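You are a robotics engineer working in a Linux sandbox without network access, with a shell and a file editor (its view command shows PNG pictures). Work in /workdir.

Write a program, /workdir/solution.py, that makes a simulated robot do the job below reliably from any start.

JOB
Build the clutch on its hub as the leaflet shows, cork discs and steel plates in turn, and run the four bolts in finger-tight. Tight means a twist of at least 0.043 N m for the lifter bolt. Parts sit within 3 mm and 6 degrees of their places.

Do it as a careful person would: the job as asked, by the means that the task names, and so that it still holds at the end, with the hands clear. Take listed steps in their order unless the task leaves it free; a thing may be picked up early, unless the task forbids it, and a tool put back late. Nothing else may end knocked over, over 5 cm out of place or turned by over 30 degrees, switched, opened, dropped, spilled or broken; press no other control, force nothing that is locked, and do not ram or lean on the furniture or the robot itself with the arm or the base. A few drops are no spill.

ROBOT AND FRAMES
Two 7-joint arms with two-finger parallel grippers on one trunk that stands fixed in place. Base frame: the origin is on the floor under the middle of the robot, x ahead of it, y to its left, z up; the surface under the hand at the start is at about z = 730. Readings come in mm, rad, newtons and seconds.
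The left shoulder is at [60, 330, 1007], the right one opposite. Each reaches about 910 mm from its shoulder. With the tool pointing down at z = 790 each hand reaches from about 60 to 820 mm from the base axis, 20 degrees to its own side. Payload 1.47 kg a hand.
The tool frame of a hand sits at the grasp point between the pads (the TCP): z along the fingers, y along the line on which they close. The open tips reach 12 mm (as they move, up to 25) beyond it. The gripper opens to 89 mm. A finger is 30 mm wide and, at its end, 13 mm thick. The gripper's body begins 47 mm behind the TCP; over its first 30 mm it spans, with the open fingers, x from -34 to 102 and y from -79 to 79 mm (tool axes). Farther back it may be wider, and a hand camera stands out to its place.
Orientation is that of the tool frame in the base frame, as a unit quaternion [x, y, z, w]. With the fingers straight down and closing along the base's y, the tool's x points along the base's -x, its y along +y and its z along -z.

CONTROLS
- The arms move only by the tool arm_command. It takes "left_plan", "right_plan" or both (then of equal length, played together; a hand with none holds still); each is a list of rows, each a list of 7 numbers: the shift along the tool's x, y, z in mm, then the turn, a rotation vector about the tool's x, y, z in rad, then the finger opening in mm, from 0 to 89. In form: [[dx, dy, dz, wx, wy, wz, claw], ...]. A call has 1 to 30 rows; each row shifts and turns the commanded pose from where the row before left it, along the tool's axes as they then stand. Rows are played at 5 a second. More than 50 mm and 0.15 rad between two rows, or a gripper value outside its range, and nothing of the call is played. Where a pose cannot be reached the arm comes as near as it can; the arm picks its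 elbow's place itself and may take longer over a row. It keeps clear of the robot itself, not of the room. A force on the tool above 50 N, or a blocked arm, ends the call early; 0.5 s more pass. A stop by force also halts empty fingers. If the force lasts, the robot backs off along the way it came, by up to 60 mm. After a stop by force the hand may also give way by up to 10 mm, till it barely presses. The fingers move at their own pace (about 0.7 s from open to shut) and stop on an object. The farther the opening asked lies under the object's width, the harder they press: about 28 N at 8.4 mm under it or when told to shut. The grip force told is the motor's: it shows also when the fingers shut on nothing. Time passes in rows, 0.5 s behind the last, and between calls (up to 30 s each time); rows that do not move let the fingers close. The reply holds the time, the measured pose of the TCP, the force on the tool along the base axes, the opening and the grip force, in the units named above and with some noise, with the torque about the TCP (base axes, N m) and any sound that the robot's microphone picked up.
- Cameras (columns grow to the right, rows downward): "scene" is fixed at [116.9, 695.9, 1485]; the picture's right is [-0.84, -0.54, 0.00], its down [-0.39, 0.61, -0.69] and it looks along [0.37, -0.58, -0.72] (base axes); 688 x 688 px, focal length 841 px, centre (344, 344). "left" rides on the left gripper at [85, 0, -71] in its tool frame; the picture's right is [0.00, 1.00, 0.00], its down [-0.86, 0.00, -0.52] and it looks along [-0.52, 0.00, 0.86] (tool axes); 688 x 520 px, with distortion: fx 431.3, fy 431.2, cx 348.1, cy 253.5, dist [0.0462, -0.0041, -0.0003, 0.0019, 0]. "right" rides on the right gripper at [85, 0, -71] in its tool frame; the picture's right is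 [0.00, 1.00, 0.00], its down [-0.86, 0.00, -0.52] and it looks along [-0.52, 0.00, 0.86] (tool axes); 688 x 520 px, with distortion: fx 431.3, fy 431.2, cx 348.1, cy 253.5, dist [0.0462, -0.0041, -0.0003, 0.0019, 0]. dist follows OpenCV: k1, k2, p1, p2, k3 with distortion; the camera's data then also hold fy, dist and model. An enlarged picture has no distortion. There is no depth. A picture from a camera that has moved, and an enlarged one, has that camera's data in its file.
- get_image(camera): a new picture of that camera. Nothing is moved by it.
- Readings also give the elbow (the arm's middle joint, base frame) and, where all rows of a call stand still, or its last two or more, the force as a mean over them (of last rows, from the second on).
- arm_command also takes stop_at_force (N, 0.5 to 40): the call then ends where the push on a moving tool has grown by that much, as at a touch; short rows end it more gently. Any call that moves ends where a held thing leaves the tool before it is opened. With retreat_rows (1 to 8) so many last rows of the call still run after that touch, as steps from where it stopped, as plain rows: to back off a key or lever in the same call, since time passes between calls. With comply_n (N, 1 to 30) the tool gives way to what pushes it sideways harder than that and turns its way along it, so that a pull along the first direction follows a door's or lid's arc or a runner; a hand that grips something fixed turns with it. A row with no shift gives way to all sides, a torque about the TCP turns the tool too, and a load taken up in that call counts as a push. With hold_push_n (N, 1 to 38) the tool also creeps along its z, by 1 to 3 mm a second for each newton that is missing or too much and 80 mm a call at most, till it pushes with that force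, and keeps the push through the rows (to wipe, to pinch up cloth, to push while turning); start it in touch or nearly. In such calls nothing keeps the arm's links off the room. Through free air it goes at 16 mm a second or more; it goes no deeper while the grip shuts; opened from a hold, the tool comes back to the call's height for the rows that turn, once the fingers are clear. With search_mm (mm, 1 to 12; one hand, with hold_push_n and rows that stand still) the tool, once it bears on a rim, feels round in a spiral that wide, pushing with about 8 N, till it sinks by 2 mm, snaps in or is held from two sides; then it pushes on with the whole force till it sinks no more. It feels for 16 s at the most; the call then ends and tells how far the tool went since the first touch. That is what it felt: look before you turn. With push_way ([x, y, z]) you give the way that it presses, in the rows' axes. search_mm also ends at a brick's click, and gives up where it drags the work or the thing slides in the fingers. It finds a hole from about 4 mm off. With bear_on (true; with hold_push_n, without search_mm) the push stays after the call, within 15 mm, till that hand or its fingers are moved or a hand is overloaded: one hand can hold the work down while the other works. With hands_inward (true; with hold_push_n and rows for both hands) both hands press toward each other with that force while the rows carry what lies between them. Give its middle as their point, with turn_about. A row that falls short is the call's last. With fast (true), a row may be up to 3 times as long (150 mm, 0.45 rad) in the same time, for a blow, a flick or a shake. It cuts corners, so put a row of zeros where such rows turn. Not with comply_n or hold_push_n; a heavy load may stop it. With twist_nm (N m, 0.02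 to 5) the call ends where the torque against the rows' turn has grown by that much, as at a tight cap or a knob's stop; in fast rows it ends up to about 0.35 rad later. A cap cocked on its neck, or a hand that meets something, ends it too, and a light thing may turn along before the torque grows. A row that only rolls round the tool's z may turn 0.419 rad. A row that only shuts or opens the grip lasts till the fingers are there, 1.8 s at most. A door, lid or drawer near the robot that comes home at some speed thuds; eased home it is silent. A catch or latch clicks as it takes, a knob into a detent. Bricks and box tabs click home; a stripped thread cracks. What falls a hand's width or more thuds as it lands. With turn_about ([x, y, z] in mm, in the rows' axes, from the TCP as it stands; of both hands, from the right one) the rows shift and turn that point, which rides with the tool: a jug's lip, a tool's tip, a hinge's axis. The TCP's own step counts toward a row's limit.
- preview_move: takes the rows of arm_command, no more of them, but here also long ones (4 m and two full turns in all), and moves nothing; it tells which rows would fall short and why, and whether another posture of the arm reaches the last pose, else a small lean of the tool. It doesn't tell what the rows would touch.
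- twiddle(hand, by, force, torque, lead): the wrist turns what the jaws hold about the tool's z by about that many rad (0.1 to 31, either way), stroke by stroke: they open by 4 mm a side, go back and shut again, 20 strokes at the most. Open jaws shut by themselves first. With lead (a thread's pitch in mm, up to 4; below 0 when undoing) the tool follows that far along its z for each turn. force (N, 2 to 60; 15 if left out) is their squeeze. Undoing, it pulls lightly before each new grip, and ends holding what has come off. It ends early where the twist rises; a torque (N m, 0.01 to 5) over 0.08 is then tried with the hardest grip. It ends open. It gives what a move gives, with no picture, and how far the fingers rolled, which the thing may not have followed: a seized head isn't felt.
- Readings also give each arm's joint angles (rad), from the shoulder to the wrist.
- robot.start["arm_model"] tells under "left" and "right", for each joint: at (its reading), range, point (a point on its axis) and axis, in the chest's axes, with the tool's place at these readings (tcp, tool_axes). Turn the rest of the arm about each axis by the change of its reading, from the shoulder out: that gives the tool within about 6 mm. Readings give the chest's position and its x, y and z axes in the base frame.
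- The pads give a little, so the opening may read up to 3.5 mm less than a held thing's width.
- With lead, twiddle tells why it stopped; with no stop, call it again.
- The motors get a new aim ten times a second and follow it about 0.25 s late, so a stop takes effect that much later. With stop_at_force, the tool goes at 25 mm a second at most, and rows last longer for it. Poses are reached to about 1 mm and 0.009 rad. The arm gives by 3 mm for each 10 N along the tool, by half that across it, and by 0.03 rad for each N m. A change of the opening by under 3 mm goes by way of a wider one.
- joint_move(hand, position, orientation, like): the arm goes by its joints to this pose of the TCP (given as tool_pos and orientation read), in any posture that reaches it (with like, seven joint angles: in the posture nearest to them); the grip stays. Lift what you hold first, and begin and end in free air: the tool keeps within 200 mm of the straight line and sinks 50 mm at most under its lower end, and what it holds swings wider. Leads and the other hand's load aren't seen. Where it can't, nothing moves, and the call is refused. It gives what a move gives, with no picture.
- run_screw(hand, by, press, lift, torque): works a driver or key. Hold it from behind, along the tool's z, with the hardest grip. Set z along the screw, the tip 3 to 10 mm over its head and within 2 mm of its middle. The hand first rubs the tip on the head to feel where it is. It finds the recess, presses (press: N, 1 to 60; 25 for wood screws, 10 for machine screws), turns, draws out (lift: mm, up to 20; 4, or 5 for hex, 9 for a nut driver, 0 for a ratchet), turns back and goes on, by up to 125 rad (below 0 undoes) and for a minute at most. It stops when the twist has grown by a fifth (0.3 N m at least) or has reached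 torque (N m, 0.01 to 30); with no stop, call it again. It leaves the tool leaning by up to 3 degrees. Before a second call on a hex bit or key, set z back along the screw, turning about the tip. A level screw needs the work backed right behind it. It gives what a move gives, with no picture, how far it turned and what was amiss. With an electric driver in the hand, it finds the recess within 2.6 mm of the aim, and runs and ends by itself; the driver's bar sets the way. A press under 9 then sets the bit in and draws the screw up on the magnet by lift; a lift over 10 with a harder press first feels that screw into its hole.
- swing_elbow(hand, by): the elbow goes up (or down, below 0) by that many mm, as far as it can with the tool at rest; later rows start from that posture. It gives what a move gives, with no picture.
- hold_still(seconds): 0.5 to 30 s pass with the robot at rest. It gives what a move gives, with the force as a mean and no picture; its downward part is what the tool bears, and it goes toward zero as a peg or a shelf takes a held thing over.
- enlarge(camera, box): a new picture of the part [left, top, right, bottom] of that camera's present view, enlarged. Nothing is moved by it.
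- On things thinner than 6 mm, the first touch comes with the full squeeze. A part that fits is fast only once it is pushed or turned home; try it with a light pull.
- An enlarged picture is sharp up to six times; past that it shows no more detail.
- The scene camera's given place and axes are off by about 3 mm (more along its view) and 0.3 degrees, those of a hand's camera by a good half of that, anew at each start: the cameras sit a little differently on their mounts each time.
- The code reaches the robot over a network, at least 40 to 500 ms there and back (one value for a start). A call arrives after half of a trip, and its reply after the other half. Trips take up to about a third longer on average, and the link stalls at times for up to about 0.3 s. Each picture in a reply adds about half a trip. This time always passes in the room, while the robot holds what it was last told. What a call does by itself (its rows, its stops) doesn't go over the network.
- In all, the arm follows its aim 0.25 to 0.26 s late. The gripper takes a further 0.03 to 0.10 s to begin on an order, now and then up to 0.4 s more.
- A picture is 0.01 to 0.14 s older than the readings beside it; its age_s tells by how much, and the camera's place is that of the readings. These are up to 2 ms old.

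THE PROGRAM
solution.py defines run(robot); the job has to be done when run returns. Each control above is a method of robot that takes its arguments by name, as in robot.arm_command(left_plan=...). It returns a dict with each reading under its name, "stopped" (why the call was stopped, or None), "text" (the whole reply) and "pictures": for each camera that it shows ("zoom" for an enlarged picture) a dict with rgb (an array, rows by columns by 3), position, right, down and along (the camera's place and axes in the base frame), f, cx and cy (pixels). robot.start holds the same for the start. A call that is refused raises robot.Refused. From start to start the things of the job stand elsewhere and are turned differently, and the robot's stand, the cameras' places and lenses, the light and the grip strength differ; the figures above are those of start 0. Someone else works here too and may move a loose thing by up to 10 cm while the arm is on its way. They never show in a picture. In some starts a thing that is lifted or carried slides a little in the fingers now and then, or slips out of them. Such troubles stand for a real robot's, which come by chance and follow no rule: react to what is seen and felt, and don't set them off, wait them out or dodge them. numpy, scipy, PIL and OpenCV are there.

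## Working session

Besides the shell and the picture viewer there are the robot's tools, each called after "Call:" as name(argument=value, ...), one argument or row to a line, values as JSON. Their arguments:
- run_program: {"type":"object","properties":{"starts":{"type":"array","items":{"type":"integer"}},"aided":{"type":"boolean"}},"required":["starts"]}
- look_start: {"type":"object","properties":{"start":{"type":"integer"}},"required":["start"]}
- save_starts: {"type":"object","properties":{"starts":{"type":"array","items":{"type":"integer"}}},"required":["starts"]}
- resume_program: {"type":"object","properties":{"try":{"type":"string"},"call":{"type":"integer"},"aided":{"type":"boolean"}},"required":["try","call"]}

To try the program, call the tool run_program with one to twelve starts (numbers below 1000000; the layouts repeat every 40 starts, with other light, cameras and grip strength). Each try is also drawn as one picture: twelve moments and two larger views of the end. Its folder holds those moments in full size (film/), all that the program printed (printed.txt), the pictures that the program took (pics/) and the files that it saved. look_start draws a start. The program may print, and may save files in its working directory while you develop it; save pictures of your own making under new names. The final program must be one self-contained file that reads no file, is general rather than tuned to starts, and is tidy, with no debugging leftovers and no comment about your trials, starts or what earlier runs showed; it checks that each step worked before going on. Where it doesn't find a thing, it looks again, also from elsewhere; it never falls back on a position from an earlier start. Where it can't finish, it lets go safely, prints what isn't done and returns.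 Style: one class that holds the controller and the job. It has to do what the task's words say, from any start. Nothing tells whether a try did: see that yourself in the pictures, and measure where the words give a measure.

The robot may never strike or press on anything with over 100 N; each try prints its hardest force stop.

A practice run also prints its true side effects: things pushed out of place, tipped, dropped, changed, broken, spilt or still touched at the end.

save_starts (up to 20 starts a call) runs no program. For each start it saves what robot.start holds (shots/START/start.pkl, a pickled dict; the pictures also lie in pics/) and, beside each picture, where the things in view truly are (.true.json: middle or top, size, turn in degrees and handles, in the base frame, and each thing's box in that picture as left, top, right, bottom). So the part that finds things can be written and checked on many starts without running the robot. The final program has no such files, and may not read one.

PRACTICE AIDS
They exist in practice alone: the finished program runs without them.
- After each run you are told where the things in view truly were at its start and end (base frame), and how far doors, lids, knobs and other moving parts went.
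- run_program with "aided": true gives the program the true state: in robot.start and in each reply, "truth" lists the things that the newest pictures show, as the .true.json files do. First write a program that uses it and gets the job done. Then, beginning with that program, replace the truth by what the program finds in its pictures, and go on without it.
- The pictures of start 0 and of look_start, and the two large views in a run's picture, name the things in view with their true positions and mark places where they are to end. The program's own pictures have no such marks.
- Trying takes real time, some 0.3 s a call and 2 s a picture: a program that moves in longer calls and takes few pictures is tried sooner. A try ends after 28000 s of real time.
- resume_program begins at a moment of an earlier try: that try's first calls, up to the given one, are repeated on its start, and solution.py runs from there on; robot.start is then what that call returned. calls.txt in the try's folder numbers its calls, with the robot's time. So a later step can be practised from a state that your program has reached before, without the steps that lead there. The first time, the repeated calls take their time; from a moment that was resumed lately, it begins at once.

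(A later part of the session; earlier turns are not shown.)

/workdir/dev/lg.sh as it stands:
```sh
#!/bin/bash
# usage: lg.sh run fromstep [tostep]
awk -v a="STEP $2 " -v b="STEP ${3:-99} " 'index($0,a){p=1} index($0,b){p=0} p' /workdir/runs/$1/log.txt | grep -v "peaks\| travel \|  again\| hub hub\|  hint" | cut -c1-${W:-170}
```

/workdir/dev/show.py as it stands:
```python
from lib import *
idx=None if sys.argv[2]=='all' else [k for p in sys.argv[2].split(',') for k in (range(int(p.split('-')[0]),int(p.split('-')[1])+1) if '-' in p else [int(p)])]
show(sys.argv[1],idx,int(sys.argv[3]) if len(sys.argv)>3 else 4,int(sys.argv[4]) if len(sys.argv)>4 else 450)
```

```bash
cd /workdir; echo == 129; W=190 dev/lg.sh 068_start129 12 | grep -v "carry\|inspect\|WEIGHT" | head -60;  echo == 96; W=190 dev/lg.sh 068_start96 10 | grep -v "carry\|inspect\|WEIGHT" | head -50
```

```text
== 129
[755/337] STEP 12 star 1205.1 cpu 213 wall 1505 {'joint_move': 209.1, 'arm_command': 373.3, 'enlarge': 459.9, 'hold_still': 45.7}
[758/339] GONE star [ 564.77 -448.31  734.71] tilt 10.5 yaw 16.1 sc 0.83
[759/340] NEW star [ 557.11 -470.26  730.11] tilt 0.3 yaw 9.4 sc 0.89
[762/342] SHOVE right star [ 557.73 -470.33  730.38] tilt 0.3 yaw 9.4 sc 0.89 rel [ 128.08 -445.24   -3.77] way [ 0.87 -0.5   0.  ] 22.0 slope 60 bite 8 cost 1.4 blockers []
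[766/342]   landed [ 0. -0. -0.] [0.0, 0.4, -0.4]
[767/342]   in [ 0. -0. -0.] [-0.5, 0.0, 0.6]
[768/342]   shoved [ 19.05 -11.    -0.  ] [0.9, 0.5, 0.1]
[778/346] SHOVE right star [ 571.44 -475.94  730.34] tilt 0.9 yaw 10.7 sc 0.89 rel [ 141.79 -450.91   -3.81] way [ 0.94 -0.34  0.  ] 22.0 slope 60 bite 8 cost 1.4 blockers []
[781/346]   landed [-0.  0.  0.] [-0.2, -0.5, 0.0]
[782/346]   in [-0.  0.  0.] [-0.4, -0.7, 0.0]
[783/346]   shoved [20.67 -7.52  0.  ] [0.9, -0.4, -0.3]
[790/348] GONE star [ 587.42 -481.75  730.34] tilt 0.9 yaw 10.7 sc 0.89
[791/349] NEW star [ 578.35 -475.54  729.94] tilt 0.4 yaw -5.6 sc 0.84
[794/351] SHOVE right star [ 578.33 -474.85  729.52] tilt 0.4 yaw -5.5 sc 0.84 rel [ 148.66 -449.74   -4.63] way [ 0.5  -0.87  0.  ] 22.0 slope 60 bite 8 cost 1.6 blockers []
[799/351] arm_command STOP stopped in row 12 (right hand): touch
[800/351]   landed [1.83 1.74 4.28] [-0.1, 0.3, 0.3]
[801/351]   in [1.83 1.74 4.28] [-0.2, 0.4, 0.5]
[802/351]   shoved [ 12.83 -17.31   4.28] [-0.3, -0.3, -0.2]
[810/353] GONE star [ 586.53 -489.06  729.52] tilt 0.4 yaw -5.5 sc 0.84
[811/354] NEW star [ 578.52 -474.62  729.66] tilt 0.2 yaw -5.7 sc 0.84
[814/356] SHOVE right star [ 577.93 -474.95  730.01] tilt 0.3 yaw -5.7 sc 0.84 rel [ 148.27 -449.86   -4.14] way [ 0.77 -0.64  0.  ] 22.0 slope 60 bite 8 cost 1.7 blockers []
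[818/356] arm_command STOP stopped in row 12 (right hand): touch
[819/356]   landed [1.48 0.04 4.75] [0.0, 0.4, 0.7]
[820/356]   in [1.48 0.04 4.75] [-0.4, -0.5, -0.5]
[821/356]   shoved [ 18.33 -14.1    4.75] [-0.5, -0.9, -0.3]
[829/358] GONE star [ 591.8  -486.59  730.01] tilt 0.3 yaw -5.7 sc 0.84
[830/359] NEW star [ 578.78 -474.74  730.21] tilt 0.4 yaw -5.0 sc 0.84
[833/361] SHOVE right star [ 578.94 -474.4   729.54] tilt 0.3 yaw -5.0 sc 0.84 rel [ 149.28 -449.3    -4.61] way [ 0.5  -0.87  0.  ] 22.0 slope 38 bite 10 cost 2.3 blockers []
[837/361]   landed [-0. -0.  0.] [1.8, 0.5, 2.5]
[838/361]   in [0. 0. 0.] [0.4, 0.4, 2.5]
[839/361]   shoved [ 11.   -19.05   0.  ] [-0.5, 1.7, 1.7]
[848/363] GONE star [ 587.44 -489.12  729.54] tilt 0.3 yaw -5.0 sc 0.84
[849/364] NEW star [ 586.77 -472.25  729.65] tilt 0.4 yaw -3.5 sc 0.86
[852/366] SHOVE right star [ 586.46 -471.41  729.86] tilt 0.3 yaw -3.5 sc 0.86 rel [ 156.79 -446.31   -4.29] way [ 0.98 -0.17  0.  ] 22.0 slope 60 bite 8 cost 1.4 blockers []
[856/366]   landed [0. 0. 0.] [0.3, 0.3, 0.2]
[857/366]   in [0. 0. 0.] [1.2, 1.3, -0.5]
[858/366]   shoved [21.67 -3.82  0.  ] [0.3, -0.7, 1.0]
[868/370] SHOVE right star [ 596.09 -472.31  729.81] tilt 0.5 yaw -2.0 sc 0.86 rel [ 166.45 -447.22   -4.34] way [ 0.5  -0.87  0.  ] 22.0 slope 60 bite 10 cost 1.6 blockers []
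[873/370] arm_command STOP stopped in row 12 (right hand): touch
[874/370]   landed [1.9  1.53 3.93] [-0.7, 0.1, 0.4]
[875/370]   in [1.9  1.53 3.93] [0.8, -0.1, 0.3]
[876/370]   shoved [ 12.9  -17.53   3.93] [-0.6, -0.2, 0.6]
[884/372] GONE star [ 604.41 -486.71  729.81] tilt 0.5 yaw -2.0 sc 0.86
[885/373] NEW star [ 596.32 -472.06  729.29] tilt 0.2 yaw -2.1 sc 0.84
[888/375] SHOVE right star [ 596.94 -472.65  729.34] tilt 0.4 yaw -2.0 sc 0.84 rel [ 167.29 -447.56   -4.81] way [ 0.87 -0.5   0.  ] 22.0 slope 60 bite 6 cost 2.5 blockers []
[892/375] arm_command STOP stopped in row 12 (right hand): touch
[893/375]   landed [0.07 0.93 4.77] [0.9, -0.1, 0.7]
[894/375]   in [0.07 0.93 4.77] [-0.5, -0.7, 0.6]
[895/375]   shoved [ 19.12 -10.07   4.77] [-0.2, -0.1, 0.1]
[902/377] GONE star [ 611.31 -480.95  729.34] tilt 0.4 yaw -2.0 sc 0.84
[903/378] NEW star [ 596.45 -472.83  730.27] tilt 0.3 yaw -2.0 sc 0.85
[906/380] SHOVE right star [ 596.63 -472.71  729.03] tilt 0.5 yaw -2.0 sc 0.85 rel [ 166.98 -447.61   -5.12] way [ 0.5  -0.87  0.  ] 22.0 slope 45 bite 6 cost 3.1 blockers []
[910/380]   landed [0. 0. 0.] [0.4, 1.0, 2.1]
[911/380]   in [0. 0. 0.] [1.2, 0.7, 2.8]
[912/380]   shoved [ 11.   -19.05   0.  ] [-0.7, 3.1, 3.5]
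[921/382] GONE star [ 605.13 -487.43  729.03] tilt 0.5 yaw -2.0 sc 0.85
[922/383] NEW star [ 598.97 -472.96  729.4 ] tilt 0.5 yaw -1.2 sc 0.84
[925/385] SHOVE right star [ 598.16 -473.32  729.1 ] tilt 0.5 yaw -1.3 sc 0.84 rel [ 168.51 -448.22   -5.05] way [1. 0. 0.] 22.0 slope 60 bite 8 cost 1.5 blockers []
[929/385]   landed [ 0. -0. -0.] [-0.5, -0.4, -0.1]
[930/385]   in [ 0. -0. -0.] [-1.0, 0.3, 0.2]
== 96
[480/211] STEP 10 spring 784.5 cpu 108 wall 968 {'joint_move': 154.9, 'arm_command': 220.8, 'enlarge': 301.1, 'hold_still': 38.9}
[484/214] grip left spring cost 3.6 room 8.5 final at [ 445.07 -128.54  735.03] tilt 90 below 5.0 width 16.0 clash -0.9 z [-0.28 -0.73 -0.62]
[491/216]   close in [ 0.85 -0.34 -0.14] depth 5.1 of 5.0 aside 0.9 push 0.2
[492/216]   shut 15.8 24.8 [0.3, -0.4, -0.5]
[494/217]   load sc 0.70 slid [ 0.18 -1.1  -0.27  0.31 -0.34 -0.09] opening 15.8 25.1
[494/217] turns [(16.5, 61.6), (16.9, 61.6), (17.2, 61.6), (17.5, 65.6)]
[497/218]   load sc 0.75 slid [-0.13 -0.23  0.11  0.05  0.22  0.11] opening 15.8 24.3
[497/218]   miss [ 0.07 -1.16 -1.02  0.02  0.19 -0.05] hub [0.71 0.5  0.53] sc 0.54 F [0.4, -0.2, 1.0]
[499/219]   load sc 0.76 slid [-0.11 -0.13  0.1   0.04  0.17  0.1 ] opening 15.8 24.2
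[499/219]   miss [-0.98 -0.19 -0.85  0.03  0.26 -0.1 ] hub [1.14 0.15 0.85] sc 0.52 F [-0.8, -0.4, 0.8]
[501/220]   load sc 0.76 slid [-0.12 -0.16  0.11  0.07  0.12  0.08] opening 15.8 24.0
[501/220]   miss [-0.68 -0.14 -0.95  0.01  0.31 -0.16] hub [1.11 0.06 0.94] sc 0.51 F [0.3, 0.1, -0.7]
[502/220] arm_command STOP stopped in row 3 (left hand): touch
[503/220] arm_command STOP stopped in row 2 (left hand): it sank and bears again, or is held from two sides
[503/220] the left tool went since the first touch: [1.4, -0.2, -11.2] | stopped in row 2 (left hand): it sank and bears again, or is held from two sides; the commanded pose is now the measu
[503/220]   sank 11.7 of 12.0 [0.8, 0.2, 0.3]
[508/221] RESULT spring [314.84 -10.03 782.36] tilt 0.8 yaw -15.0 sc 0.70 [-14.87  14.36  43.72] for [-14.85  14.85  46.  ] hub 0.54
[508/221] MISFIT [ 0.49 -2.28  0.85  0.  ]
[520/229] grip right spring cost 8.2 room 0.5 final at [314.94 -10.87 797.72] tilt 1 below 4.5 width 16.0 clash -63.3 z [ 0.  0. -1.]
[525/231]   close in [0.61 0.26 1.49] depth 3.0 of 4.5 aside 0.6 push 5.7
[532/235] NO GRIP spring [313.88 -10.22 780.23] tilt 0.5 yaw -15.0 sc 0.70 rel [-16.06  14.91  53.23]
[537/239] NO GRIP spring [313.88 -10.22 780.23] tilt 0.5 yaw -15.0 sc 0.70 rel [-16.06  14.91  53.23]
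[542/243] NO GRIP spring [313.88 -10.22 780.23] tilt 0.5 yaw -15.0 sc 0.70 rel [-16.06  14.91  53.23]
[547/247] NO GRIP spring [313.88 -10.22 780.23] tilt 0.5 yaw -15.0 sc 0.70 rel [-16.06  14.91  53.23]
[552/251] NO GRIP spring [313.88 -10.22 780.23] tilt 0.5 yaw -15.0 sc 0.70 rel [-16.06  14.91  53.23]
[557/255] NO GRIP spring [313.88 -10.22 780.23] tilt 0.5 yaw -15.0 sc 0.70 rel [-16.06  14.91  53.23]
[562/259] NO GRIP spring [313.88 -10.22 780.23] tilt 0.5 yaw -15.0 sc 0.70 rel [-16.06  14.91  53.23]
[567/263] NO GRIP spring [313.88 -10.22 780.23] tilt 0.5 yaw -15.0 sc 0.70 rel [-16.06  14.91  53.23]
[572/267] NO GRIP spring [313.88 -10.22 780.23] tilt 0.5 yaw -15.0 sc 0.70 rel [-16.06  14.91  53.23]
[577/271] NO GRIP spring [313.88 -10.22 780.23] tilt 0.5 yaw -15.0 sc 0.70 rel [-16.06  14.91  53.23]
[582/275] NO GRIP spring [313.88 -10.22 780.23] tilt 0.5 yaw -15.0 sc 0.70 rel [-16.06  14.91  53.23]
[587/279] NO GRIP spring [313.88 -10.22 780.23] tilt 0.5 yaw -15.0 sc 0.70 rel [-16.06  14.91  53.23]
[592/283] NO GRIP spring [313.88 -10.22 780.23] tilt 0.5 yaw -15.0 sc 0.70 rel [-16.06  14.91  53.23]
[597/287] NO GRIP spring [313.88 -10.22 780.23] tilt 0.5 yaw -15.0 sc 0.70 rel [-16.06  14.91  53.23]
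[602/291] NO GRIP spring [313.88 -10.22 780.23] tilt 0.5 yaw -15.0 sc 0.70 rel [-16.06  14.91  53.23]
[607/295] NO GRIP spring [313.88 -10.22 780.23] tilt 0.5 yaw -15.0 sc 0.70 rel [-16.06  14.91  53.23]
[612/299] NO GRIP spring [313.88 -10.22 780.23] tilt 0.5 yaw -15.0 sc 0.70 rel [-16.06  14.91  53.23]
[617/303] NO GRIP spring [313.88 -10.22 780.23] tilt 0.5 yaw -15.0 sc 0.70 rel [-16.06  14.91  53.23]
[622/307] NO GRIP spring [313.88 -10.22 780.23] tilt 0.5 yaw -15.0 sc 0.70 rel [-16.06  14.91  53.23]
[627/311] NO GRIP spring [313.88 -10.22 780.23] tilt 0.5 yaw -15.0 sc 0.70 rel [-16.06  14.91  53.23]
[632/315] NO GRIP spring [313.88 -10.22 780.23] tilt 0.5 yaw -15.0 sc 0.70 rel [-16.06  14.91  53.23]
[637/319] NO GRIP spring [313.88 -10.22 780.23] tilt 0.5 yaw -15.0 sc 0.70 rel [-16.06  14.91  53.23]
[642/323] NO GRIP spring [313.88 -10.22 780.23] tilt 0.5 yaw -15.0 sc 0.70 rel [-16.06  14.91  53.23]
[647/327] NO GRIP spring [313.88 -10.22 780.23] tilt 0.5 yaw -15.0 sc 0.70 rel [-16.06  14.91  53.23]
[652/331] NO GRIP spring [313.88 -10.22 780.23] tilt 0.5 yaw -15.0 sc 0.70 rel [-16.06  14.91  53.23]
[657/335] NO GRIP spring [313.88 -10.22 780.23] tilt 0.5 yaw -15.0 sc 0.70 rel [-16.06  14.91  53.23]
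[662/339] NO GRIP spring [313.88 -10.22 780.23] tilt 0.5 yaw -15.0 sc 0.70 rel [-16.06  14.91  53.23]
[667/343] NO GRIP spring [313.88 -10.22 780.23] tilt 0.5 yaw -15.0 sc 0.70 rel [-16.06  14.91  53.23]
[672/347] NO GRIP spring [313.88 -10.22 780.23] tilt 0.5 yaw -15.0 sc 0.70 rel [-16.06  14.91  53.23]
```

```bash
cd /workdir; grep -h -A1 "RESULT star" runs/0[4-6]*_start*/log.txt | grep -c "RESULT star"; grep -H -A1 "RESULT star" runs/0[4-6]*_start*/log.txt | grep "MISFIT" | cut -c1-150; echo == 138; W=190 dev/lg.sh 068_start138 15 | grep -v "carry\|inspect\|WEIGHT\|  bolt bolt\|HEIGHT" | head -70
```

```text
37
runs/060_start52/log.txt-[571/274] MISFIT [ 0.14 -2.28  0.78 -0.41]
runs/060_start52/log.txt-[604/291] MISFIT [ 0.22 -3.11  3.47 -0.3 ]
runs/068_start106/log.txt-[482/217] MISFIT [ 2.96  2.93  2.49 -2.02]
runs/068_start118/log.txt-[545/251] MISFIT [ 0.38 -6.01  6.4  -0.77]
== 138
[800/363] STEP 15 bolt 1445.4 cpu 225 wall 1839 {'joint_move': 183.5, 'arm_command': 639.7, 'enlarge': 525.5, 'hold_still': 39.9}
[804/365] grip left bolt cost 2.6 room 27.0 final at [441.13 141.26 740.78] tilt 71 below 5.0 width 13.5 clash -0.1 z [-0.32  0.12 -0.94]
[810/367]   close in [0.02 0.05 0.27] depth 4.7 of 5.0 aside 0.1 push 0.2
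[811/367]   shut 13.5 21.4 [0.2, 0.9, 0.2]
[813/368]   load sc 0.72 slid [-0.26 -0.06  0.01  1.07 -0.25 -0.55] opening 13.5 22.5
[813/368] turns [(20.5, 68.1), (25.1, 70.1), (25.8, 71.1), (26.6, 71.6)]
[814/368] SOUND thud
[815/368] joint_move STOP stopped (left hand): the held thing left the tool
[815/368] JOINTS DIFFER [ 23.  12.   2. 115.   1.  72.   6.] asked [ 45.   8.   0. 161. -14. -41.   4.] [439.4, 141.9, 876.8] [164.4, 283.8, 1284.0]
[815/368] LOST bolt [427.91 146.41 847.77] rel [ 47.75 221.39 109.77]
[822/371] NEW bolt [431.59 139.01 735.89] tilt 71.4 yaw -176.3 sc 0.80
[825/373] grip left bolt cost 10.4 room 26.8 final at [421.9  130.4  740.56] tilt 71 below 5.0 width 13.5 clash 7.1 z [ 0.26  0.22 -0.94]
[829/374] arm_command STOP stopped in row 5 (left hand): touch
[831/375]   close in [-0.08 -0.78  6.07] depth -1.1 of 5.0 aside 0.5 push 5.1
[836/377] grip left bolt cost 14.4 room 27.6 final at [422.02 129.51 741.34] tilt 71 below 5.0 width 13.5 clash 6.3 z [ 0.26  0.22 -0.94]
[840/378] arm_command STOP stopped in row 5 (left hand): touch
[842/379]   close in [-0.25 -0.4   4.91] depth 0.1 of 5.0 aside 0.1 push 3.1
[849/382] SHOVE right bolt [448.86 -47.2  745.83] tilt 100.4 yaw -101.1 sc 0.91 rel [61.23 34.47  5.99] way [0.34 0.94 0.  ] 22.0 slope 38 bite 8 cost 1.7 blockers []
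[853/382]   landed [ 0. -0. -0.] [-0.9, 1.1, -0.1]
[854/382]   in [ 0. -0. -0.] [-0.5, -0.6, 0.2]
[855/382]   shoved [ 7.52 20.67 -0.  ] [-0.6, -0.7, 1.6]
[863/385] GONE bolt [454.67 -31.23 745.83] tilt 100.4 yaw -101.1 sc 0.91
[864/386] NEW bolt [465.57 -31.65 742.43] tilt 100.4 yaw -100.8 sc 0.83
[868/389] grip right bolt cost 16.6 room 0.1 TRANSFER at [458.97 -24.71 739.83] tilt 101 below 4.0 width 21.5 clash -6.1 z [ 0. -0. -1.]
[874/391]   close in [0.19 0.34 1.75] depth 2.2 of 4.0 aside 0.2 push 5.1
[875/391]   shut 21.9 27.3 [-0.1, 0.6, 4.9]
[877/392]   load sc 1.04 slid [-0.46  0.56  0.04  2.4  -1.52  0.27] opening 21.9 27.2
[878/392] arm_command STOP stopped in row 8 (right hand): the held thing left the tool
[878/392] PARKED bolt [461.54  -1.7  745.66] tilt 72.0 yaw 168.0 sc 0.00 z [-0.04  0.13 -0.99] False
[887/396] NEW bolt [462.05 -42.53 735.74] tilt 72.3 yaw -159.9 sc 0.79
[893/399] SHOVE left bolt [462.56 -44.28 733.69] tilt 71.8 yaw -160.4 sc 0.79 rel [73.34 34.15 -1.13] way [-0. -1.  0.] 22.0 slope 60 bite 8 cost 1.1 blockers []
[897/399]   landed [ 0. -0. -0.] [-0.4, -0.2, -0.8]
[898/399]   in [ 0. -0. -0.] [-0.4, 1.0, 0.6]
[899/399]   shoved [  0. -22.  -0.] [0.3, -1.0, 0.0]
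[907/402] GONE bolt [462.56 -61.28 733.69] tilt 71.8 yaw -160.4 sc 0.79
[908/403] NEW bolt [461.9  -57.72 735.72] tilt 72.5 yaw 138.4 sc 0.76
[912/406] grip right bolt cost 15.8 room 0.1 TRANSFER at [448.98 -56.36 739.15] tilt 71 below 5.0 width 13.5 clash 0.1 z [-0.17  0.03 -0.98]
[918/408]   close in [0.43 0.49 2.12] depth 2.9 of 5.0 aside 0.6 push 5.1
[919/408]   shut 13.4 25.0 [-0.5, -1.3, 5.2]
[921/409]   load sc 0.91 slid [-0.72 -0.57 -0.15  1.6   1.16 -0.04] opening 13.4 25.6
[923/409] arm_command STOP stopped in row 9 (right hand): touch
[923/409] PARKED bolt [507.55  98.58 744.39] tilt 72.0 yaw 114.8 sc 0.00 z [-0.16  0.09 -0.98] True
[931/412] NEW bolt [506.76 100.6  742.67] tilt 100.5 yaw 27.5 sc 0.94
[935/415] grip left bolt cost 17.0 room 28.8 TRANSFER at [493.46 104.52 740.09] tilt 100 below 5.0 width 13.5 clash 7.9 z [ 0. -0. -1.]
[939/416] arm_command STOP stopped in row 5 (left hand): touch
[941/417]   close in [-0.01  0.08  5.99] depth -1.0 of 5.0 aside 0.1 push 2.7
[948/421] grip right bolt cost 20.4 room 9.8 TRANSFER at [494.07 104.24 741.01] tilt 101 below 5.0 width 13.5 clash 6.2 z [ 0.74 -0.28 -0.62]
[954/422] arm_command STOP stopped in row 5 (right hand): touch
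[956/423]   close in [0.15 0.57 5.07] depth -0.1 of 5.0 aside 0.6 push 4.4
[963/426] grip left bolt cost 21.0 room 30.0 TRANSFER at [494.   104.64 741.32] tilt 100 below 5.0 width 13.5 clash 6.7 z [ 0.  0. -1.]
[967/427] arm_command STOP stopped in row 5 (left hand): touch
[969/428]   close in [-0.73  0.09  7.23] depth -2.2 of 5.0 aside 0.1 push 3.1
[975/431] grip left bolt cost 18.4 room 27.6 final at [427.81 131.61 741.33] tilt 71 below 5.0 width 13.5 clash 6.4 z [ 0.25  0.23 -0.94]
[979/432] arm_command STOP stopped in row 5 (left hand): touch
[981/433]   close in [-0.16 -0.6   5.3 ] depth -0.3 of 5.0 aside 0.3 push 4.1
[987/436] SHOVE right bolt [508.14  98.44 743.48] tilt 100.4 yaw 26.9 sc 0.94 rel [118.61 176.99   3.64] way [-0. -1.  0.] 22.0 slope 90 bite 0 cost 0.8 blockers []
[991/436] arm_command STOP stopped in row 12 (right hand): touch
[992/436]   landed [ 0.73 -0.62  9.3 ] [0.1, 0.1, -0.4]
[1002/442] grip left bolt cost 21.0 room 32.0 TRANSFER at [498.11 102.83 740.33] tilt 100 below 4.0 width 21.5 clash 6.4 z [ 0. -0. -1.]
[1007/443] arm_command STOP stopped in row 5 (left hand): touch
[1009/444]   close in [-0.52 -0.42  5.12] depth -1.1 of 4.0 aside 0.4 push 2.0
[1016/447] grip left bolt cost 19.0 room 23.9 TRANSFER at [495.78 103.6  740.13] tilt 100 below 5.0 width 13.5 clash 12.1 z [-0.16  0.06 -0.98]
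[1020/448] arm_command STOP stopped in row 5 (left hand): touch
[1022/449]   close in [-0.02 -0.27  8.93] depth -3.9 of 5.0 aside 0.2 push 2.8
[1029/453] grip left bolt cost 21.0 room 32.9 TRANSFER at [498.35 102.9  741.3 ] tilt 100 below 4.0 width 21.5 clash 5.4 z [ 0.  0. -1.]
[1034/454] arm_command STOP stopped in row 5 (left hand): touch
[1036/455]   close in [ 0.82 -0.84  4.71] depth -0.7 of 4.0 aside 1.1 push 3.3
[1043/458] SHOVE right bolt [508.57 100.04 743.31] tilt 100.2 yaw 27.0 sc 0.94 rel [119.01 178.55   3.5 ] way [ 0.5  -0.87  0.  ] 22.0 slope 90 bite 0 cost 0.8 blockers []
[1047/458] arm_command STOP stopped in row 12 (right hand): touch
[1048/458]   landed [ 2.19 -1.47  9.03] [-0.2, -0.5, -0.1]
```

```bash
cd /workdir; echo == 106; W=170 dev/lg.sh 068_start106 13 | grep -v "carry\|inspect\|WEIGHT\|  bolt bolt\|close in\|shut\|turns" | awk '/STEP/{n=0} {n++; print}' | grep -v "HEIGHT" | head -50; grep "HEIGHT\|STEP 1[3-6]" runs/068_start106/log.txt | cut -c1-70 | awk '{printf "%s | ", $0; if (NR%3==0) print ""}' | tail -32
```

```text
== 106
[511/232] STEP 13 bolt 678.4 cpu 101 wall 931 {'joint_move': 129.2, 'arm_command': 231.0, 'enlarge': 289.1, 'hold_still': 35.3}
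[515/235] grip right bolt cost 0.4 room 8.9 final at [225.97  -2.65 747.33] tilt 0 below 3.5 width 10.5 clash -13.9 z [-0.22  0.14 -0.97]
[524/238]   load sc 0.72 slid [ 0.08  0.01  0.14 -0.94  0.01 -0.3 ] opening 10.0 25.3
[527/239]   load sc 0.68 slid [ 0.03  0.03  0.04 -0.07  0.15  0.03] opening 10.0 25.7
[527/239]   miss [-0.04  0.95 -0.55  0.17 -0.02 -0.07] hub [ 0.1  -0.75  0.38] sc 0.78 F [0.1, -0.4, -0.1]
[529/240]   load sc 0.68 slid [ 0.06  0.03  0.03 -0.09  0.22 -0.03] opening 10.0 25.7
[529/240]   miss [-0.07  0.97 -0.66  0.34 -0.01 -0.05] hub [ 0.14 -0.99  0.43] sc 0.79 F [-0.2, 0.9, -0.2]
[531/241]   load sc 0.68 slid [ 0.14  0.14 -0.01 -0.33  0.26 -0.12] opening 10.0 25.8
[531/241]   miss [-0.81  0.55 -0.37  0.4  -0.35  0.01] hub [ 0.74 -0.19  0.26] sc 0.74 F [0.1, 0.3, 0.2]
[533/242]   load sc 0.69 slid [ 0.04  0.06 -0.03 -0.18  0.04 -0.11] opening 10.0 25.9
[533/242]   miss [-0.83  0.42 -0.39  0.2  -0.18  0.06] hub [ 0.95 -0.36  0.3 ] sc 0.75 F [0.0, -0.7, 0.2]
[534/242]   sank 7.9 of 8.5 [0.9, 0.5, -0.2]
[563/253] arm_command STOP stopped in row 5 (left hand): the torque grew by the amount asked
[567/254] arm_command STOP stopped in row 4 (left hand): the torque grew by the amount asked
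[571/255] STEP 14 bolt 854.4 cpu 108 wall 1088 {'joint_move': 136.3, 'arm_command': 342.4, 'enlarge': 317.5, 'hold_still': 35.3}
[576/258] grip left bolt cost 0.6 room 11.0 final at [252.94  67.04 747.  ] tilt 0 below 3.5 width 10.5 clash -13.6 z [-0.19 -0.18 -0.97]
[584/261]   load sc 0.73 slid [-0.12  0.13 -0.05 -1.32 -0.47 -0.35] opening 9.7 25.5
[587/262]   load sc 0.74 slid [-0.02 -0.05  0.    0.01 -0.06 -0.1 ] opening 9.7 25.5
[587/262]   miss [-0.08 -0.17  0.1  -0.03  0.06  0.13] hub [0.96 0.9  0.15] sc 0.66 F [-0.4, -0.7, -0.6]
[588/262] arm_command STOP stopped in row 8 (left hand): touch
[588/262]   sank 9.0 of 8.5 [0.0, 0.9, -0.2]
[619/275] arm_command STOP stopped in row 6 (left hand): the torque grew by the amount asked
[623/276] arm_command STOP stopped in row 5 (left hand): the torque grew by the amount asked
[627/277] arm_command STOP stopped in row 5 (left hand): the torque grew by the amount asked
[631/278] arm_command STOP stopped in row 4 (left hand): the torque grew by the amount asked
[635/279] STEP 15 bolt 1058.6 cpu 116 wall 1357 {'joint_move': 140.7, 'arm_command': 563.1, 'enlarge': 348.2, 'hold_still': 35.3}
[640/281] grip right bolt cost 2.9 room 16.3 final at [ 493.78 -139.06  739.56] tilt 77 below 5.0 width 13.5 clash -5.2 z [ 0.14  0.69 -0.71]
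[649/284]   load sc 0.53 slid [-0.72 -0.32 -1.45  3.4   0.89 -2.21] opening 13.8 21.2
[652/285]   load sc 0.69 slid [ 1.43 -0.53  1.56  0.57 -0.29 -0.34] opening 13.8 21.3
[652/285]   miss [-0.34  1.41 -3.33 -0.45  0.64 -0.02] hub [ 0.04 -1.59  0.83] sc 0.55 F [-0.3, -0.3, -0.8]
[654/286]   load sc 0.71 slid [ 0.14  0.06  0.09 -0.1   0.65  0.24] opening 13.8 20.4
[654/286]   miss [ 0.17  0.39 -0.65  0.69 -0.05 -0.12] hub [-0.53 -1.34  0.38] sc 0.62 F [0.2, 0.2, -1.1]
[655/286] arm_command STOP stopped in row 6 (right hand): touch
[656/286] arm_command STOP stopped in row 2 (right hand): it sank and bears again, or is held from two sides
[656/286] the right tool went since the first touch: [-0.3, 0.3, -4.2] | stopped in row 2 (right hand): it sank and bears again, or is held from two sides; the commanded 
[656/286]   sank 8.8 of 7.0 [0.0, 2.6, 0.2]
[671/288] JOINTS DIFFER [ 33.   1.  20. 136.  -1.  43.  77.] asked [ 53.   1.   0. 135.  -0.  44.  76.] [314.7, -10.0, 856.5] [96.3, 287.9, 1299.4]
[677/291] STEP 16 bolt 1125.0 cpu 123 wall 1448 {'joint_move': 154.0, 'arm_command': 617.4, 'enlarge': 363.4, 'hold_still': 35.3}
[682/293] grip right bolt cost 9.8 room 10.5 TRANSFER at [592.84 -75.84 739.61] tilt 70 below 5.0 width 13.5 clash -4.6 z [-0. -0. -1.]
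[691/296]   load sc 0.90 slid [-0.57  0.51 -0.08 -1.76  0.73  0.56] opening 13.5 19.5
[694/296] arm_command STOP stopped in row 13 (right hand): touch
[694/296] PARKED bolt [ 458.13 -281.74  737.99] tilt 72.0 yaw 142.8 sc 0.00 z [ 0.01  0.   -1.  ] True
[702/299] NEW bolt [ 458.38 -283.15  735.51] tilt 71.7 yaw 164.0 sc 0.80
[707/303] grip left bolt cost 3.2 room 14.3 final at [ 445.13 -283.24  741.2 ] tilt 71 below 5.0 width 13.5 clash -1.0 z [ 0.79 -0.   -0.62]
[717/306]   load sc 0.85 slid [-0.22  1.06  0.11 -0.07  0.06  0.74] opening 13.4 19.9
[720/307]   load sc 0.88 slid [ 0.05 -0.23 -0.04  0.34  0.05  0.01] opening 13.4 19.6
[720/307]   miss [ 1.49  0.41 -0.48  0.44  0.04 -0.2 ] hub [-1.8  -0.36  0.62] sc 0.66 F [0.6, -0.6, 0.4]
[722/308]   load sc 0.88 slid [ 0.02 -0.01 -0.02  0.2   0.03  0.11] opening 13.4 19.9
[722/308]   miss [ 1.18  0.39 -0.5   0.28 -0.1  -0.28] hub [-1.85 -0.47  0.6 ] sc 0.56 F [0.0, -0.2, 0.1]
[724/309]   load sc 0.88 slid [ 0.03 -0.02 -0.04  0.08 -0.1   0.13] opening 13.4 20.4
[511/232] STEP 13 bolt 678.4 cpu 101 wall 931 {'joint_move': 129.2, 'a | [542/243] HEIGHT 66.9 hex -29.9 [  0.19   0.54 -10.42] 717.5 | [544/244] HEIGHT 67.0 hex 30.0 [-1.04 -0.12 -0.92] 719.5 | 
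[546/245] HEIGHT 66.4 hex 28.6 [ 0.41  0.09 -0.86] 731.8 | [548/246] HEIGHT 66.0 hex 28.8 [-0.29  1.   -0.72] 744.1 | [550/247] HEIGHT 65.1 hex 28.7 [-0.54 -0.31 -0.71] 761.1 | 
[552/248] HEIGHT 64.3 hex 28.4 [ 0.47 -0.56 -0.05] 773.7 | [554/249] HEIGHT 63.8 hex 28.0 [-0.34 -0.26 -0.31] 786.3 | [556/250] HEIGHT 63.2 hex 28.5 [ 0.39 -0.28 -0.73] 803.5 | 
[558/251] HEIGHT 62.2 hex 28.7 [ 0.02 -0.49 -0.08] 815.8 | [560/252] HEIGHT 61.6 hex 28.3 [-0.2  -0.05 -0.16] 828.3 | [562/253] HEIGHT 60.9 hex 29.0 [-0.35  0.03 -0.06] 845.3 | 
[566/254] HEIGHT 60.8 hex 19.7 [ 0.88 -0.47 -0.23] 849.3 | [570/255] HEIGHT 61.1 hex 20.0 [0.43 0.93 1.31] 853.1 | [571/255] STEP 14 bolt 854.4 cpu 108 wall 1088 {'joint_move': 136.3, ' | 
[594/263] HEIGHT 67.3 hex -22.3 [-0.77 -0.06 -9.8 ] 883.8 | [596/264] HEIGHT 66.8 hex -29.8 [-0.38 -0.12 -1.73] 885.7 | [598/265] HEIGHT 66.5 hex -19.6 [-0.45 -0.79 -0.93] 893.3 | 
[600/266] HEIGHT 65.9 hex -0.4 [-0.52  0.03 -0.94] 910.2 | [602/267] HEIGHT 65.2 hex -0.6 [ 0.63  0.08 -0.43] 922.3 | [604/268] HEIGHT 64.4 hex -0.9 [-0.63  0.57  0.11] 934.6 | 
[606/269] HEIGHT 63.6 hex -0.8 [ 0.24 -0.29 -0.29] 951.5 | [608/270] HEIGHT 62.9 hex -1.7 [ 0.62 -0.15 -0.59] 964.4 | [610/271] HEIGHT 62.2 hex -0.6 [ 0.75  0.59 -0.75] 976.9 | 
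[612/272] HEIGHT 61.5 hex -1.9 [0.15 0.33 0.08] 994.0 | [614/273] HEIGHT 61.1 hex -1.7 [-0.39 -0.33  0.09] 1006.7 | [616/274] HEIGHT 60.8 hex -5.6 [-0.44 -0.71  0.23] 1019.4 | 
[618/275] HEIGHT 60.0 hex -2.4 [0.17 0.04 0.38] 1036.5 | [622/276] HEIGHT 59.8 hex -11.6 [-1.01  0.94 -0.22] 1042.9 | [626/277] HEIGHT 59.3 hex 17.2 [-0.98 -0.95 -0.15] 1047.8 | 
[630/278] HEIGHT 59.1 hex 7.4 [-0.96  1.09 -0.28] 1053.0 | [634/279] HEIGHT 59.0 hex 7.5 [-0.64  0.61 -0.13] 1057.2 | [635/279] STEP 15 bolt 1058.6 cpu 116 wall 1357 {'joint_move': 140.7,  | 
[672/289] HEIGHT 64.1 hex -18.1 [ -0.62  -0.02 -13.03] 1119.8 | [674/290] HEIGHT 64.5 hex -18.5 [-1.24  0.97 -4.97] 1122.0 | [677/291] STEP 16 bolt 1125.0 cpu 123 wall 1448 {'joint_move': 154.0,  | 
[734/310] HEIGHT 67.3 hex -8.0 [ 0.02 -0.66 -9.41] 1243.1 | [736/311] HEIGHT 67.4 hex -8.4 [-0.19 -0.56 -1.9 ] 1245.0 | [738/312] HEIGHT 67.3 hex -10.9 [-0.21 -0.49 -1.17] 1257.6 | 
[740/313] HEIGHT 66.7 hex -20.7 [-0.67  0.41 -1.06] 1265.4 | [742/314] HEIGHT 66.6 hex -23.7 [-0.26  0.09 -0.17] 1282.5 | [744/315] HEIGHT 65.9 hex 7.7 [-0.43 -0.17 -1.  ] 1290.5 | 
[746/316] HEIGHT 65.6 hex -7.4 [-0.18  0.01 -0.36] 1306.7 | [748/317] HEIGHT 65.5 hex -20.8 [ 0.31 -0.79 -0.51] 1319.3 | [750/318] HEIGHT 65.0 hex 10.8 [ 0.36  0.46 -0.34] 1332.4 | 
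[752/319] HEIGHT 64.5 hex -20.1 [ 0.09  0.17 -0.72] 1344.6 | [754/320] HEIGHT 64.7 hex -24.6 [ 0.02 -0.2  -0.01] 1357.1 | [756/321] HEIGHT 63.9 hex 7.2 [ 0.16 -0.04 -0.62] 1364.9 | 
[758/322] HEIGHT 63.6 hex -3.6 [ 0.4   0.04 -0.58] 1377.3 | [760/323] HEIGHT 63.1 hex -22.5 [-0.77 -0.13 -0.  ] 1389.2 | [762/324] HEIGHT 62.7 hex -26.0 [-0.71 -0.13  0.02] 1406.0 | 
[764/325] HEIGHT 62.3 hex 8.2 [ 0.26  0.08 -0.61] 1418.5 | [766/326] HEIGHT 61.8 hex -8.5 [ 0.01 -0.28 -0.86] 1435.0 | [768/327] HEIGHT 61.9 hex -21.8 [0.54 0.17 0.03] 1447.5 | 
[772/328] HEIGHT 61.3 hex 28.0 [-1.2   0.88 -0.03] 1460.3 | [776/329] HEIGHT 61.2 hex 26.5 [ 0.66 -0.59  1.03] 1463.9 | 
```

```bash
cd /workdir; awk -F'[][/]' '$2>=656 && $2<=678' runs/068_start106/log.txt | cut -c1-200; cd dev; timeout 100 python3 show.py 068_start106 286,287,288,289,290,291 3 560
```

```text
[656/286] arm_command STOP stopped in row 2 (right hand): it sank and bears again, or is held from two sides
[656/286] the right tool went since the first touch: [-0.3, 0.3, -4.2] | stopped in row 2 (right hand): it sank and bears again, or is held from two sides; the commanded pose is now the measured one
[656/286]   sank 8.8 of 7.0 [0.0, 2.6, 0.2]
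[659/286] travel right 2 [315.06  -9.95 857.21] [ 51.  -2.  -0. 139.  -0.  43.  28.]
[663/287]   bolt bolt [314.38 -10.48 803.22] tilt 4.2 yaw -95.7 sc 0.39 [-14.46  14.63  64.89] hub sc 0.83
[665/287] travel right 0 [315.06  -9.95 857.21] [ 51.  -2.  -0. 139.  -0.  43.  28.]
[667/288]   bolt bolt [314.38 -10.74 803.6 ] tilt 4.0 yaw -79.5 sc 0.40 [-14.59  14.76  65.09] hub sc 0.74
[668/288] travel right 0 [ 550. -318. 1250.] [  2. -26.   0. 116.  -2.  45.   3.]
[670/288] travel left 0 [315.06  -9.95 857.21] [ 53.   1.   0. 135.  -0.  44.  76.]
[671/288] JOINTS DIFFER [ 33.   1.  20. 136.  -1.  43.  77.] asked [ 53.   1.   0. 135.  -0.  44.  76.] [314.7, -10.0, 856.5] [96.3, 287.9, 1299.4]
[672/289]   bolt bolt [314.87 -10.39 802.28] tilt 7.3 yaw -78.1 sc 0.43 [-14.31  14.49  64.09] hub sc 0.83
[672/289] HEIGHT 64.1 hex -18.1 [ -0.62  -0.02 -13.03] 1119.8
[674/290]   bolt bolt [313.71 -10.36 802.92] tilt 9.7 yaw -78.5 sc 0.44 [-14.87  14.93  64.5 ] hub sc 0.80
[674/290] HEIGHT 64.5 hex -18.5 [-1.24  0.97 -4.97] 1122.0
[676/291]   bolt bolt [314.34 -11.55 801.63] tilt 12.2 yaw -65.6 sc 0.36 [-14.66  14.73  63.22] hub sc 0.76
[677/291] STEP 16 bolt 1125.0 cpu 123 wall 1448 {'joint_move': 154.0, 'arm_command': 617.4, 'enlarge': 363.4, 'hold_still': 35.3}
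[677/291] travel left 0 [ 550.  470. 1250.] [-21. -21.  -0. 110.  20.  49. -28.]
[678/291] travel right 0 [539.02 -75.73 893.84] [ 30.   8.   0. 126. -24.  28.  49.]
```

View /workdir/view/a.png

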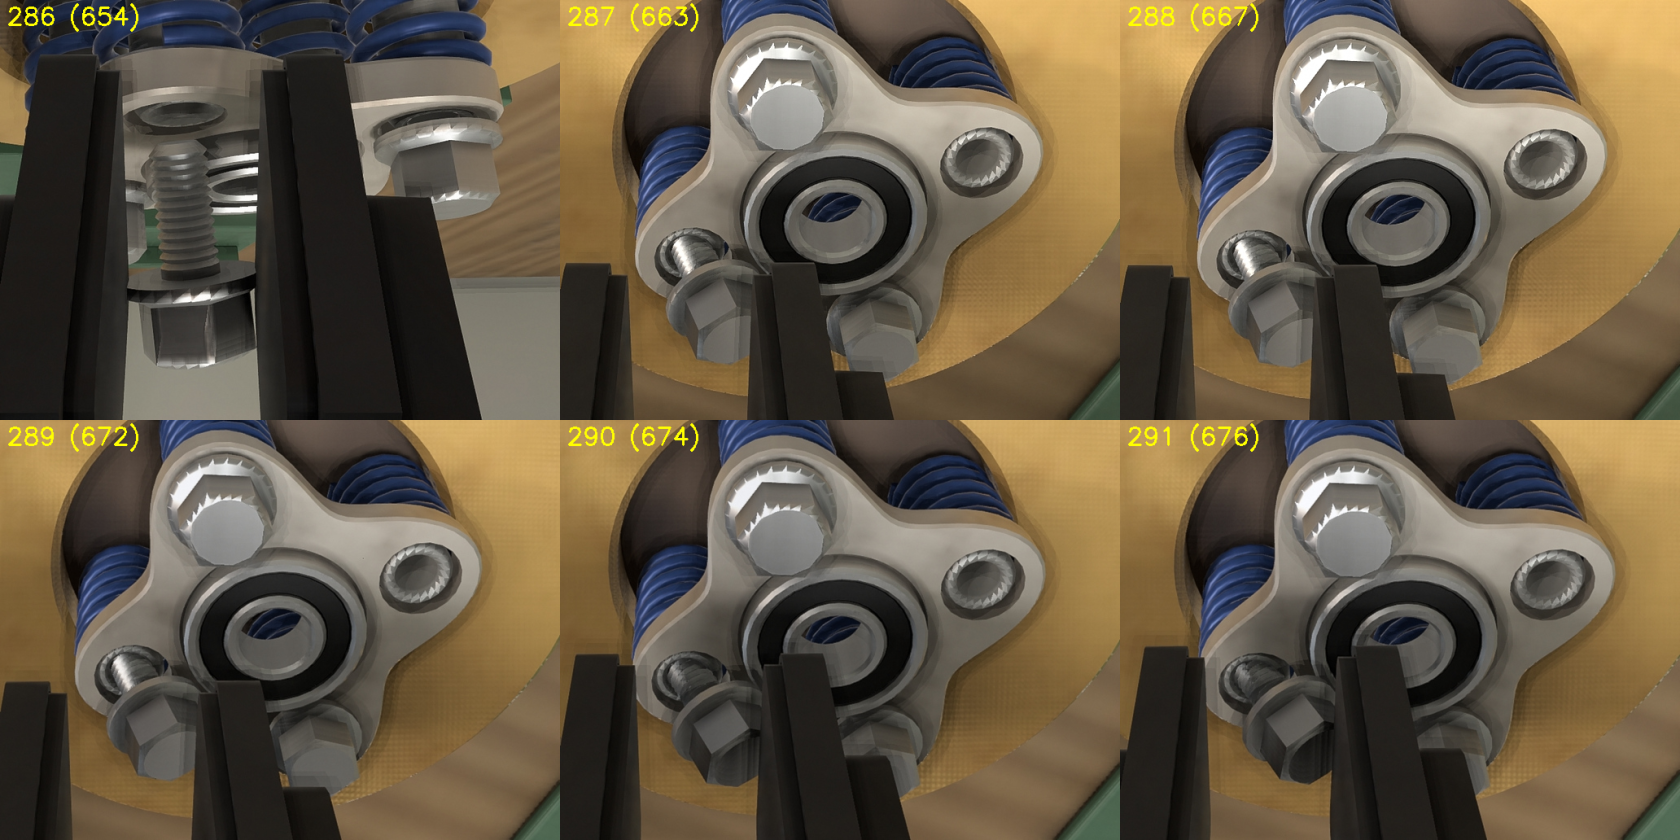

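```bash
cd /workdir; echo == 227; W=170 dev/lg.sh 068_start227 1 | grep -v "carry\|inspect" | sed 's/arm_command STOP stopped in//' | head -75
```

```text
== 227
[117/82] STEP 1 steel 110.6 cpu 27 wall 240 {'joint_move': 26.7, 'arm_command': 12.2, 'enlarge': 104.9, 'hold_still': 4.4}
[123/86] grip right steel cost 8.3 room -0.1 final at [ 488.99 -347.77  737.01] tilt 9 below 0.5 width 13.8 clash -1.8 z [ 0.15  0.   -0.99]
[130/88]   close in [ 0.94 -0.4  -0.23] depth 0.9 of 0.5 aside 0.0 push 3.0
[131/88]   shut 6.4 0.1 [-1.1, 0.0, 4.6]
[139/92] grip right steel cost 8.2 room 0.5 final at [ 488.55 -263.31  737.87] tilt 9 below 0.5 width 13.8 clash -0.8 z [ 0.15  0.01 -0.99]
[146/94]   close in [ 0.14 -0.16  0.37] depth 0.2 of 0.5 aside 0.2 push 1.1
[150/95]   close in [ 0.97 -0.03  0.07] depth 0.6 of 0.5 aside 0.6 push 1.8
[151/95]   shut 5.7 0.0 [-0.2, 0.8, 2.2]
[159/99] grip right steel cost 7.7 room -0.2 final at [ 533.76 -332.53  744.25] tilt 9 below 0.5 width 13.8 clash -4.1 z [ 0.15  0.   -0.99]
[172/105] grip right steel cost 8.1 room -0.1 final at [ 512.18 -339.81  740.3 ] tilt 9 below 0.5 width 13.8 clash -1.3 z [ 0.15  0.   -0.99]
[178/107]   close in [ 0.6  -0.57 -0.08] depth 0.7 of 0.5 aside 0.6 push 2.4
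[179/107]   shut 4.0 0.6 [-1.6, -0.7, 6.7]
[183/107]  row 9 (right hand): touch
[185/107] DRAGGED steel [ 511.16 -327.57  739.44] tilt 8.4 yaw 4.2 sc 0.76 [ 0.07 -1.   -0.  ]
[191/111] NEW steel [ 509.38 -300.55  739.11] tilt 8.7 yaw 6.1 sc 0.81
[191/111] grip right steel cost 7.4 room -0.2 final at [ 552.68 -295.92  746.76] tilt 9 below 0.5 width 13.8 clash -0.3 z [ 0.15  0.   -0.99]
[198/113]   close in [ 1.14  1.42 -0.46] depth 1.1 of 0.5 aside 1.2 push 2.3
[199/113]   shut 5.7 0.1 [-1.1, -0.2, 3.6]
[209/118] GONE steel [ 509.72 -299.14  740.8 ] tilt 7.1 yaw 5.7 sc 0.81
[210/119] NEW steel [ 520.74 -297.77  741.8 ] tilt 7.8 yaw 4.1 sc 0.79
[216/124] grip right steel cost 7.1 room 0.1 final at [ 557.26 -273.39  748.32] tilt 8 below 0.5 width 13.8 clash -8.5 z [ 0.14  0.02 -0.99]
[223/126]   close in [-0.93 -0.47 -1.57] depth 1.9 of 0.5 aside 1.2 push 2.9
[224/126]  row 2 (right hand): the held thing left the tool
[224/126]   shut 6.0 0.1 [-0.4, 0.1, 1.6]
[233/131] GONE steel [ 520.77 -296.23  743.61] tilt 6.4 yaw 4.5 sc 0.79
[234/132] NEW steel [ 531.01 -298.75  741.82] tilt 7.7 yaw -15.8 sc 0.80
[240/137] grip right steel cost 7.3 room -0.1 final at [ 542.88 -256.53  745.32] tilt 8 below 0.5 width 13.8 clash -2.2 z [ 0.14  0.01 -0.99]
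[246/139]   close in [-0.29  0.54  0.19] depth 0.3 of 0.5 aside 0.5 push 5.1
[247/139]   shut 5.3 0.0 [-1.6, 0.5, 5.7]
[256/144] grip right steel cost 7.5 room 0.0 final at [ 536.53 -348.13  743.93] tilt 8 below 0.5 width 13.8 clash -4.5 z [ 0.14 -0.02 -0.99]
[271/151] grip right steel cost 8.0 room 0.4 final at [ 486.17 -290.72  737.74] tilt 7 below 0.5 width 13.8 clash -1.7 z [ 0.13  0.01 -0.99]
[277/153]   close in [0.38 0.57 0.2 ] depth 0.4 of 0.5 aside 0.2 push 2.7
[278/153]   shut 5.1 0.0 [-2.0, -0.7, 5.0]
[287/158] grip right steel cost 8.1 room 0.3 final at [ 503.12 -336.31  738.77] tilt 8 below 0.5 width 13.8 clash -1.9 z [ 0.15 -0.   -0.99]
[294/160]   close in [ 0.63 -1.48  3.01] depth -2.4 of 0.5 aside 0.3 push 4.1
[297/160]  row 9 (right hand): touch
[299/160] DRAGGED steel [ 512.48 -327.76  739.43] tilt 8.4 yaw -16.4 sc 0.80 [-0.71 -0.69 -0.11]
[305/164] GONE steel [ 512.48 -327.76  739.43] tilt 8.4 yaw -16.4 sc 0.80
[309/167] grip right steel cost 12.8 room 1.3 final at [ 584.76 -326.64  749.05] tilt 8 below 0.5 width 11.0 clash -11.6 z [ 0.2   0.5  -0.84]
[322/172] grip right steel cost 7.0 room -0.2 final at [ 583.53 -314.84  749.45] tilt 8 below 0.5 width 13.8 clash -7.4 z [ 0.14  0.   -0.99]
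[336/177] grip right steel cost 7.0 room -0.2 final at [ 576.13 -293.95  747.41] tilt 8 below 0.5 width 13.8 clash -7.4 z [ 0.14  0.01 -0.99]
[342/179]   close in [-2.4  -0.09  1.69] depth -1.5 of 0.5 aside 1.8 push 3.7
[348/182] grip right steel cost 11.8 room 0.3 final at [ 504.76 -345.05  738.18] tilt 7 below 0.5 width 13.8 clash -1.5 z [ 0.13 -0.   -0.99]
[354/184]   close in [-0.95 -0.83  1.84] depth -1.4 of 0.5 aside 1.0 push 2.7
[357/184]  row 9 (right hand): touch
[359/184] DRAGGED steel [ 513.83 -336.25  738.82] tilt 10.5 yaw 5.7 sc 0.73 [-0.8  -0.58 -0.15]
[364/187] GONE steel [ 513.83 -336.25  738.82] tilt 10.5 yaw 5.7 sc 0.73
[365/188] NEW steel [ 529.73 -326.49  740.16] tilt 7.8 yaw 6.1 sc 0.82
[369/191] grip right steel cost 7.3 room 0.3 final at [ 554.46 -313.05  747.14] tilt 8 below 0.5 width 13.8 clash -0.6 z [ 0.14 -0.   -0.99]
[376/193]   close in [ 0.2  -0.01 -0.98] depth 1.5 of 0.5 aside 0.1 push 2.1
[377/193]   shut 7.3 0.0 [-1.0, 0.1, 3.7]
[384/195] GONE steel [ 512.36 -321.26  740.42] tilt 7.2 yaw 11.1 sc 0.76
[386/197] NEW steel [ 511.35 -320.57  736.03] tilt 8.0 yaw -2.0 sc 0.50
[390/200] grip right steel cost 7.0 room -0.0 final at [ 573.27 -343.6   747.16] tilt 8 below 0.5 width 13.8 clash -7.3 z [ 0.14  0.   -0.99]
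[403/205] grip right steel cost 7.3 room 0.1 final at [ 559.8  -360.55  745.41] tilt 8 below 0.5 width 13.8 clash -5.6 z [ 0.15  0.01 -0.99]
[415/210] grip right steel cost 7.3 room -0.1 final at [ 554.68 -284.7   745.79] tilt 8 below 0.5 width 13.8 clash -5.9 z [ 0.15  0.01 -0.99]
[422/212]   close in [0.98 1.11 2.66] depth -2.0 of 0.5 aside 1.6 push 5.0
[428/215] grip right steel cost 7.5 room -0.1 final at [ 538.04 -368.09  742.76] tilt 8 below 0.5 width 13.8 clash -4.0 z [ 0.14 -0.   -0.99]
[434/217]   close in [-0.18 -0.04  3.13] depth -2.6 of 0.5 aside 0.0 push 4.0
[437/217]  row 11 (right hand): touch
[439/217] DRAGGED steel [ 537.92 -356.05  740.45] tilt 6.6 yaw 3.1 sc 0.82 [ 0.06 -1.   -0.02]
[444/220] GONE steel [ 511.76 -320.89  736.64] tilt 8.5 yaw -1.8 sc 0.50
[445/221] NEW steel [ 518.8  -347.51  739.99] tilt 8.7 yaw 12.8 sc 0.74
[445/221] grip right steel cost 7.3 room 0.5 final at [ 560.39 -360.7   747.08] tilt 9 below 0.5 width 13.8 clash -1.1 z [ 0.15  0.02 -0.99]
[457/226] grip right steel cost 7.4 room -0.1 final at [ 549.98 -380.49  745.95] tilt 9 below 0.5 width 13.8 clash -5.8 z [ 0.15  0.02 -0.99]
[469/231] grip right steel cost 8.7 room -0.1 final at [ 477.35 -358.36  735.32] tilt 9 below 0.5 width 13.8 clash -0.2 z [ 0.16  0.01 -0.99]
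[476/233]   close in [ 1.36 -1.4   0.18] depth 0.5 of 0.5 aside 1.0 push 3.9
[477/233]   shut 5.9 0.0 [0.5, -0.7, 3.4]
[485/236] grip right steel cost 7.4 room 1.3 final at [ 564.68 -336.74  750.06] tilt 10 below 0.5 width 13.8 clash -3.1 z [ 0.17  0.03 -0.99]
[492/238]   close in [-0.45 -0.86 -1.58] depth 2.0 of 0.5 aside 0.9 push 2.5
[493/238]   shut 5.8 0.0 [0.9, -0.9, 2.5]
[497/238]  row 9 (right hand): touch
[499/238] DRAGGED steel [ 552.8  -336.36  746.33] tilt 7.2 yaw 16.8 sc 0.74 [0.95 0.29 0.12]
[503/240] GONE steel [ 535.69 -348.61  741.43] tilt 9.0 yaw 5.4 sc 0.82
[505/242] NEW steel [ 525.12 -339.08  737.81] tilt 7.0 yaw -6.4 sc 0.81
```

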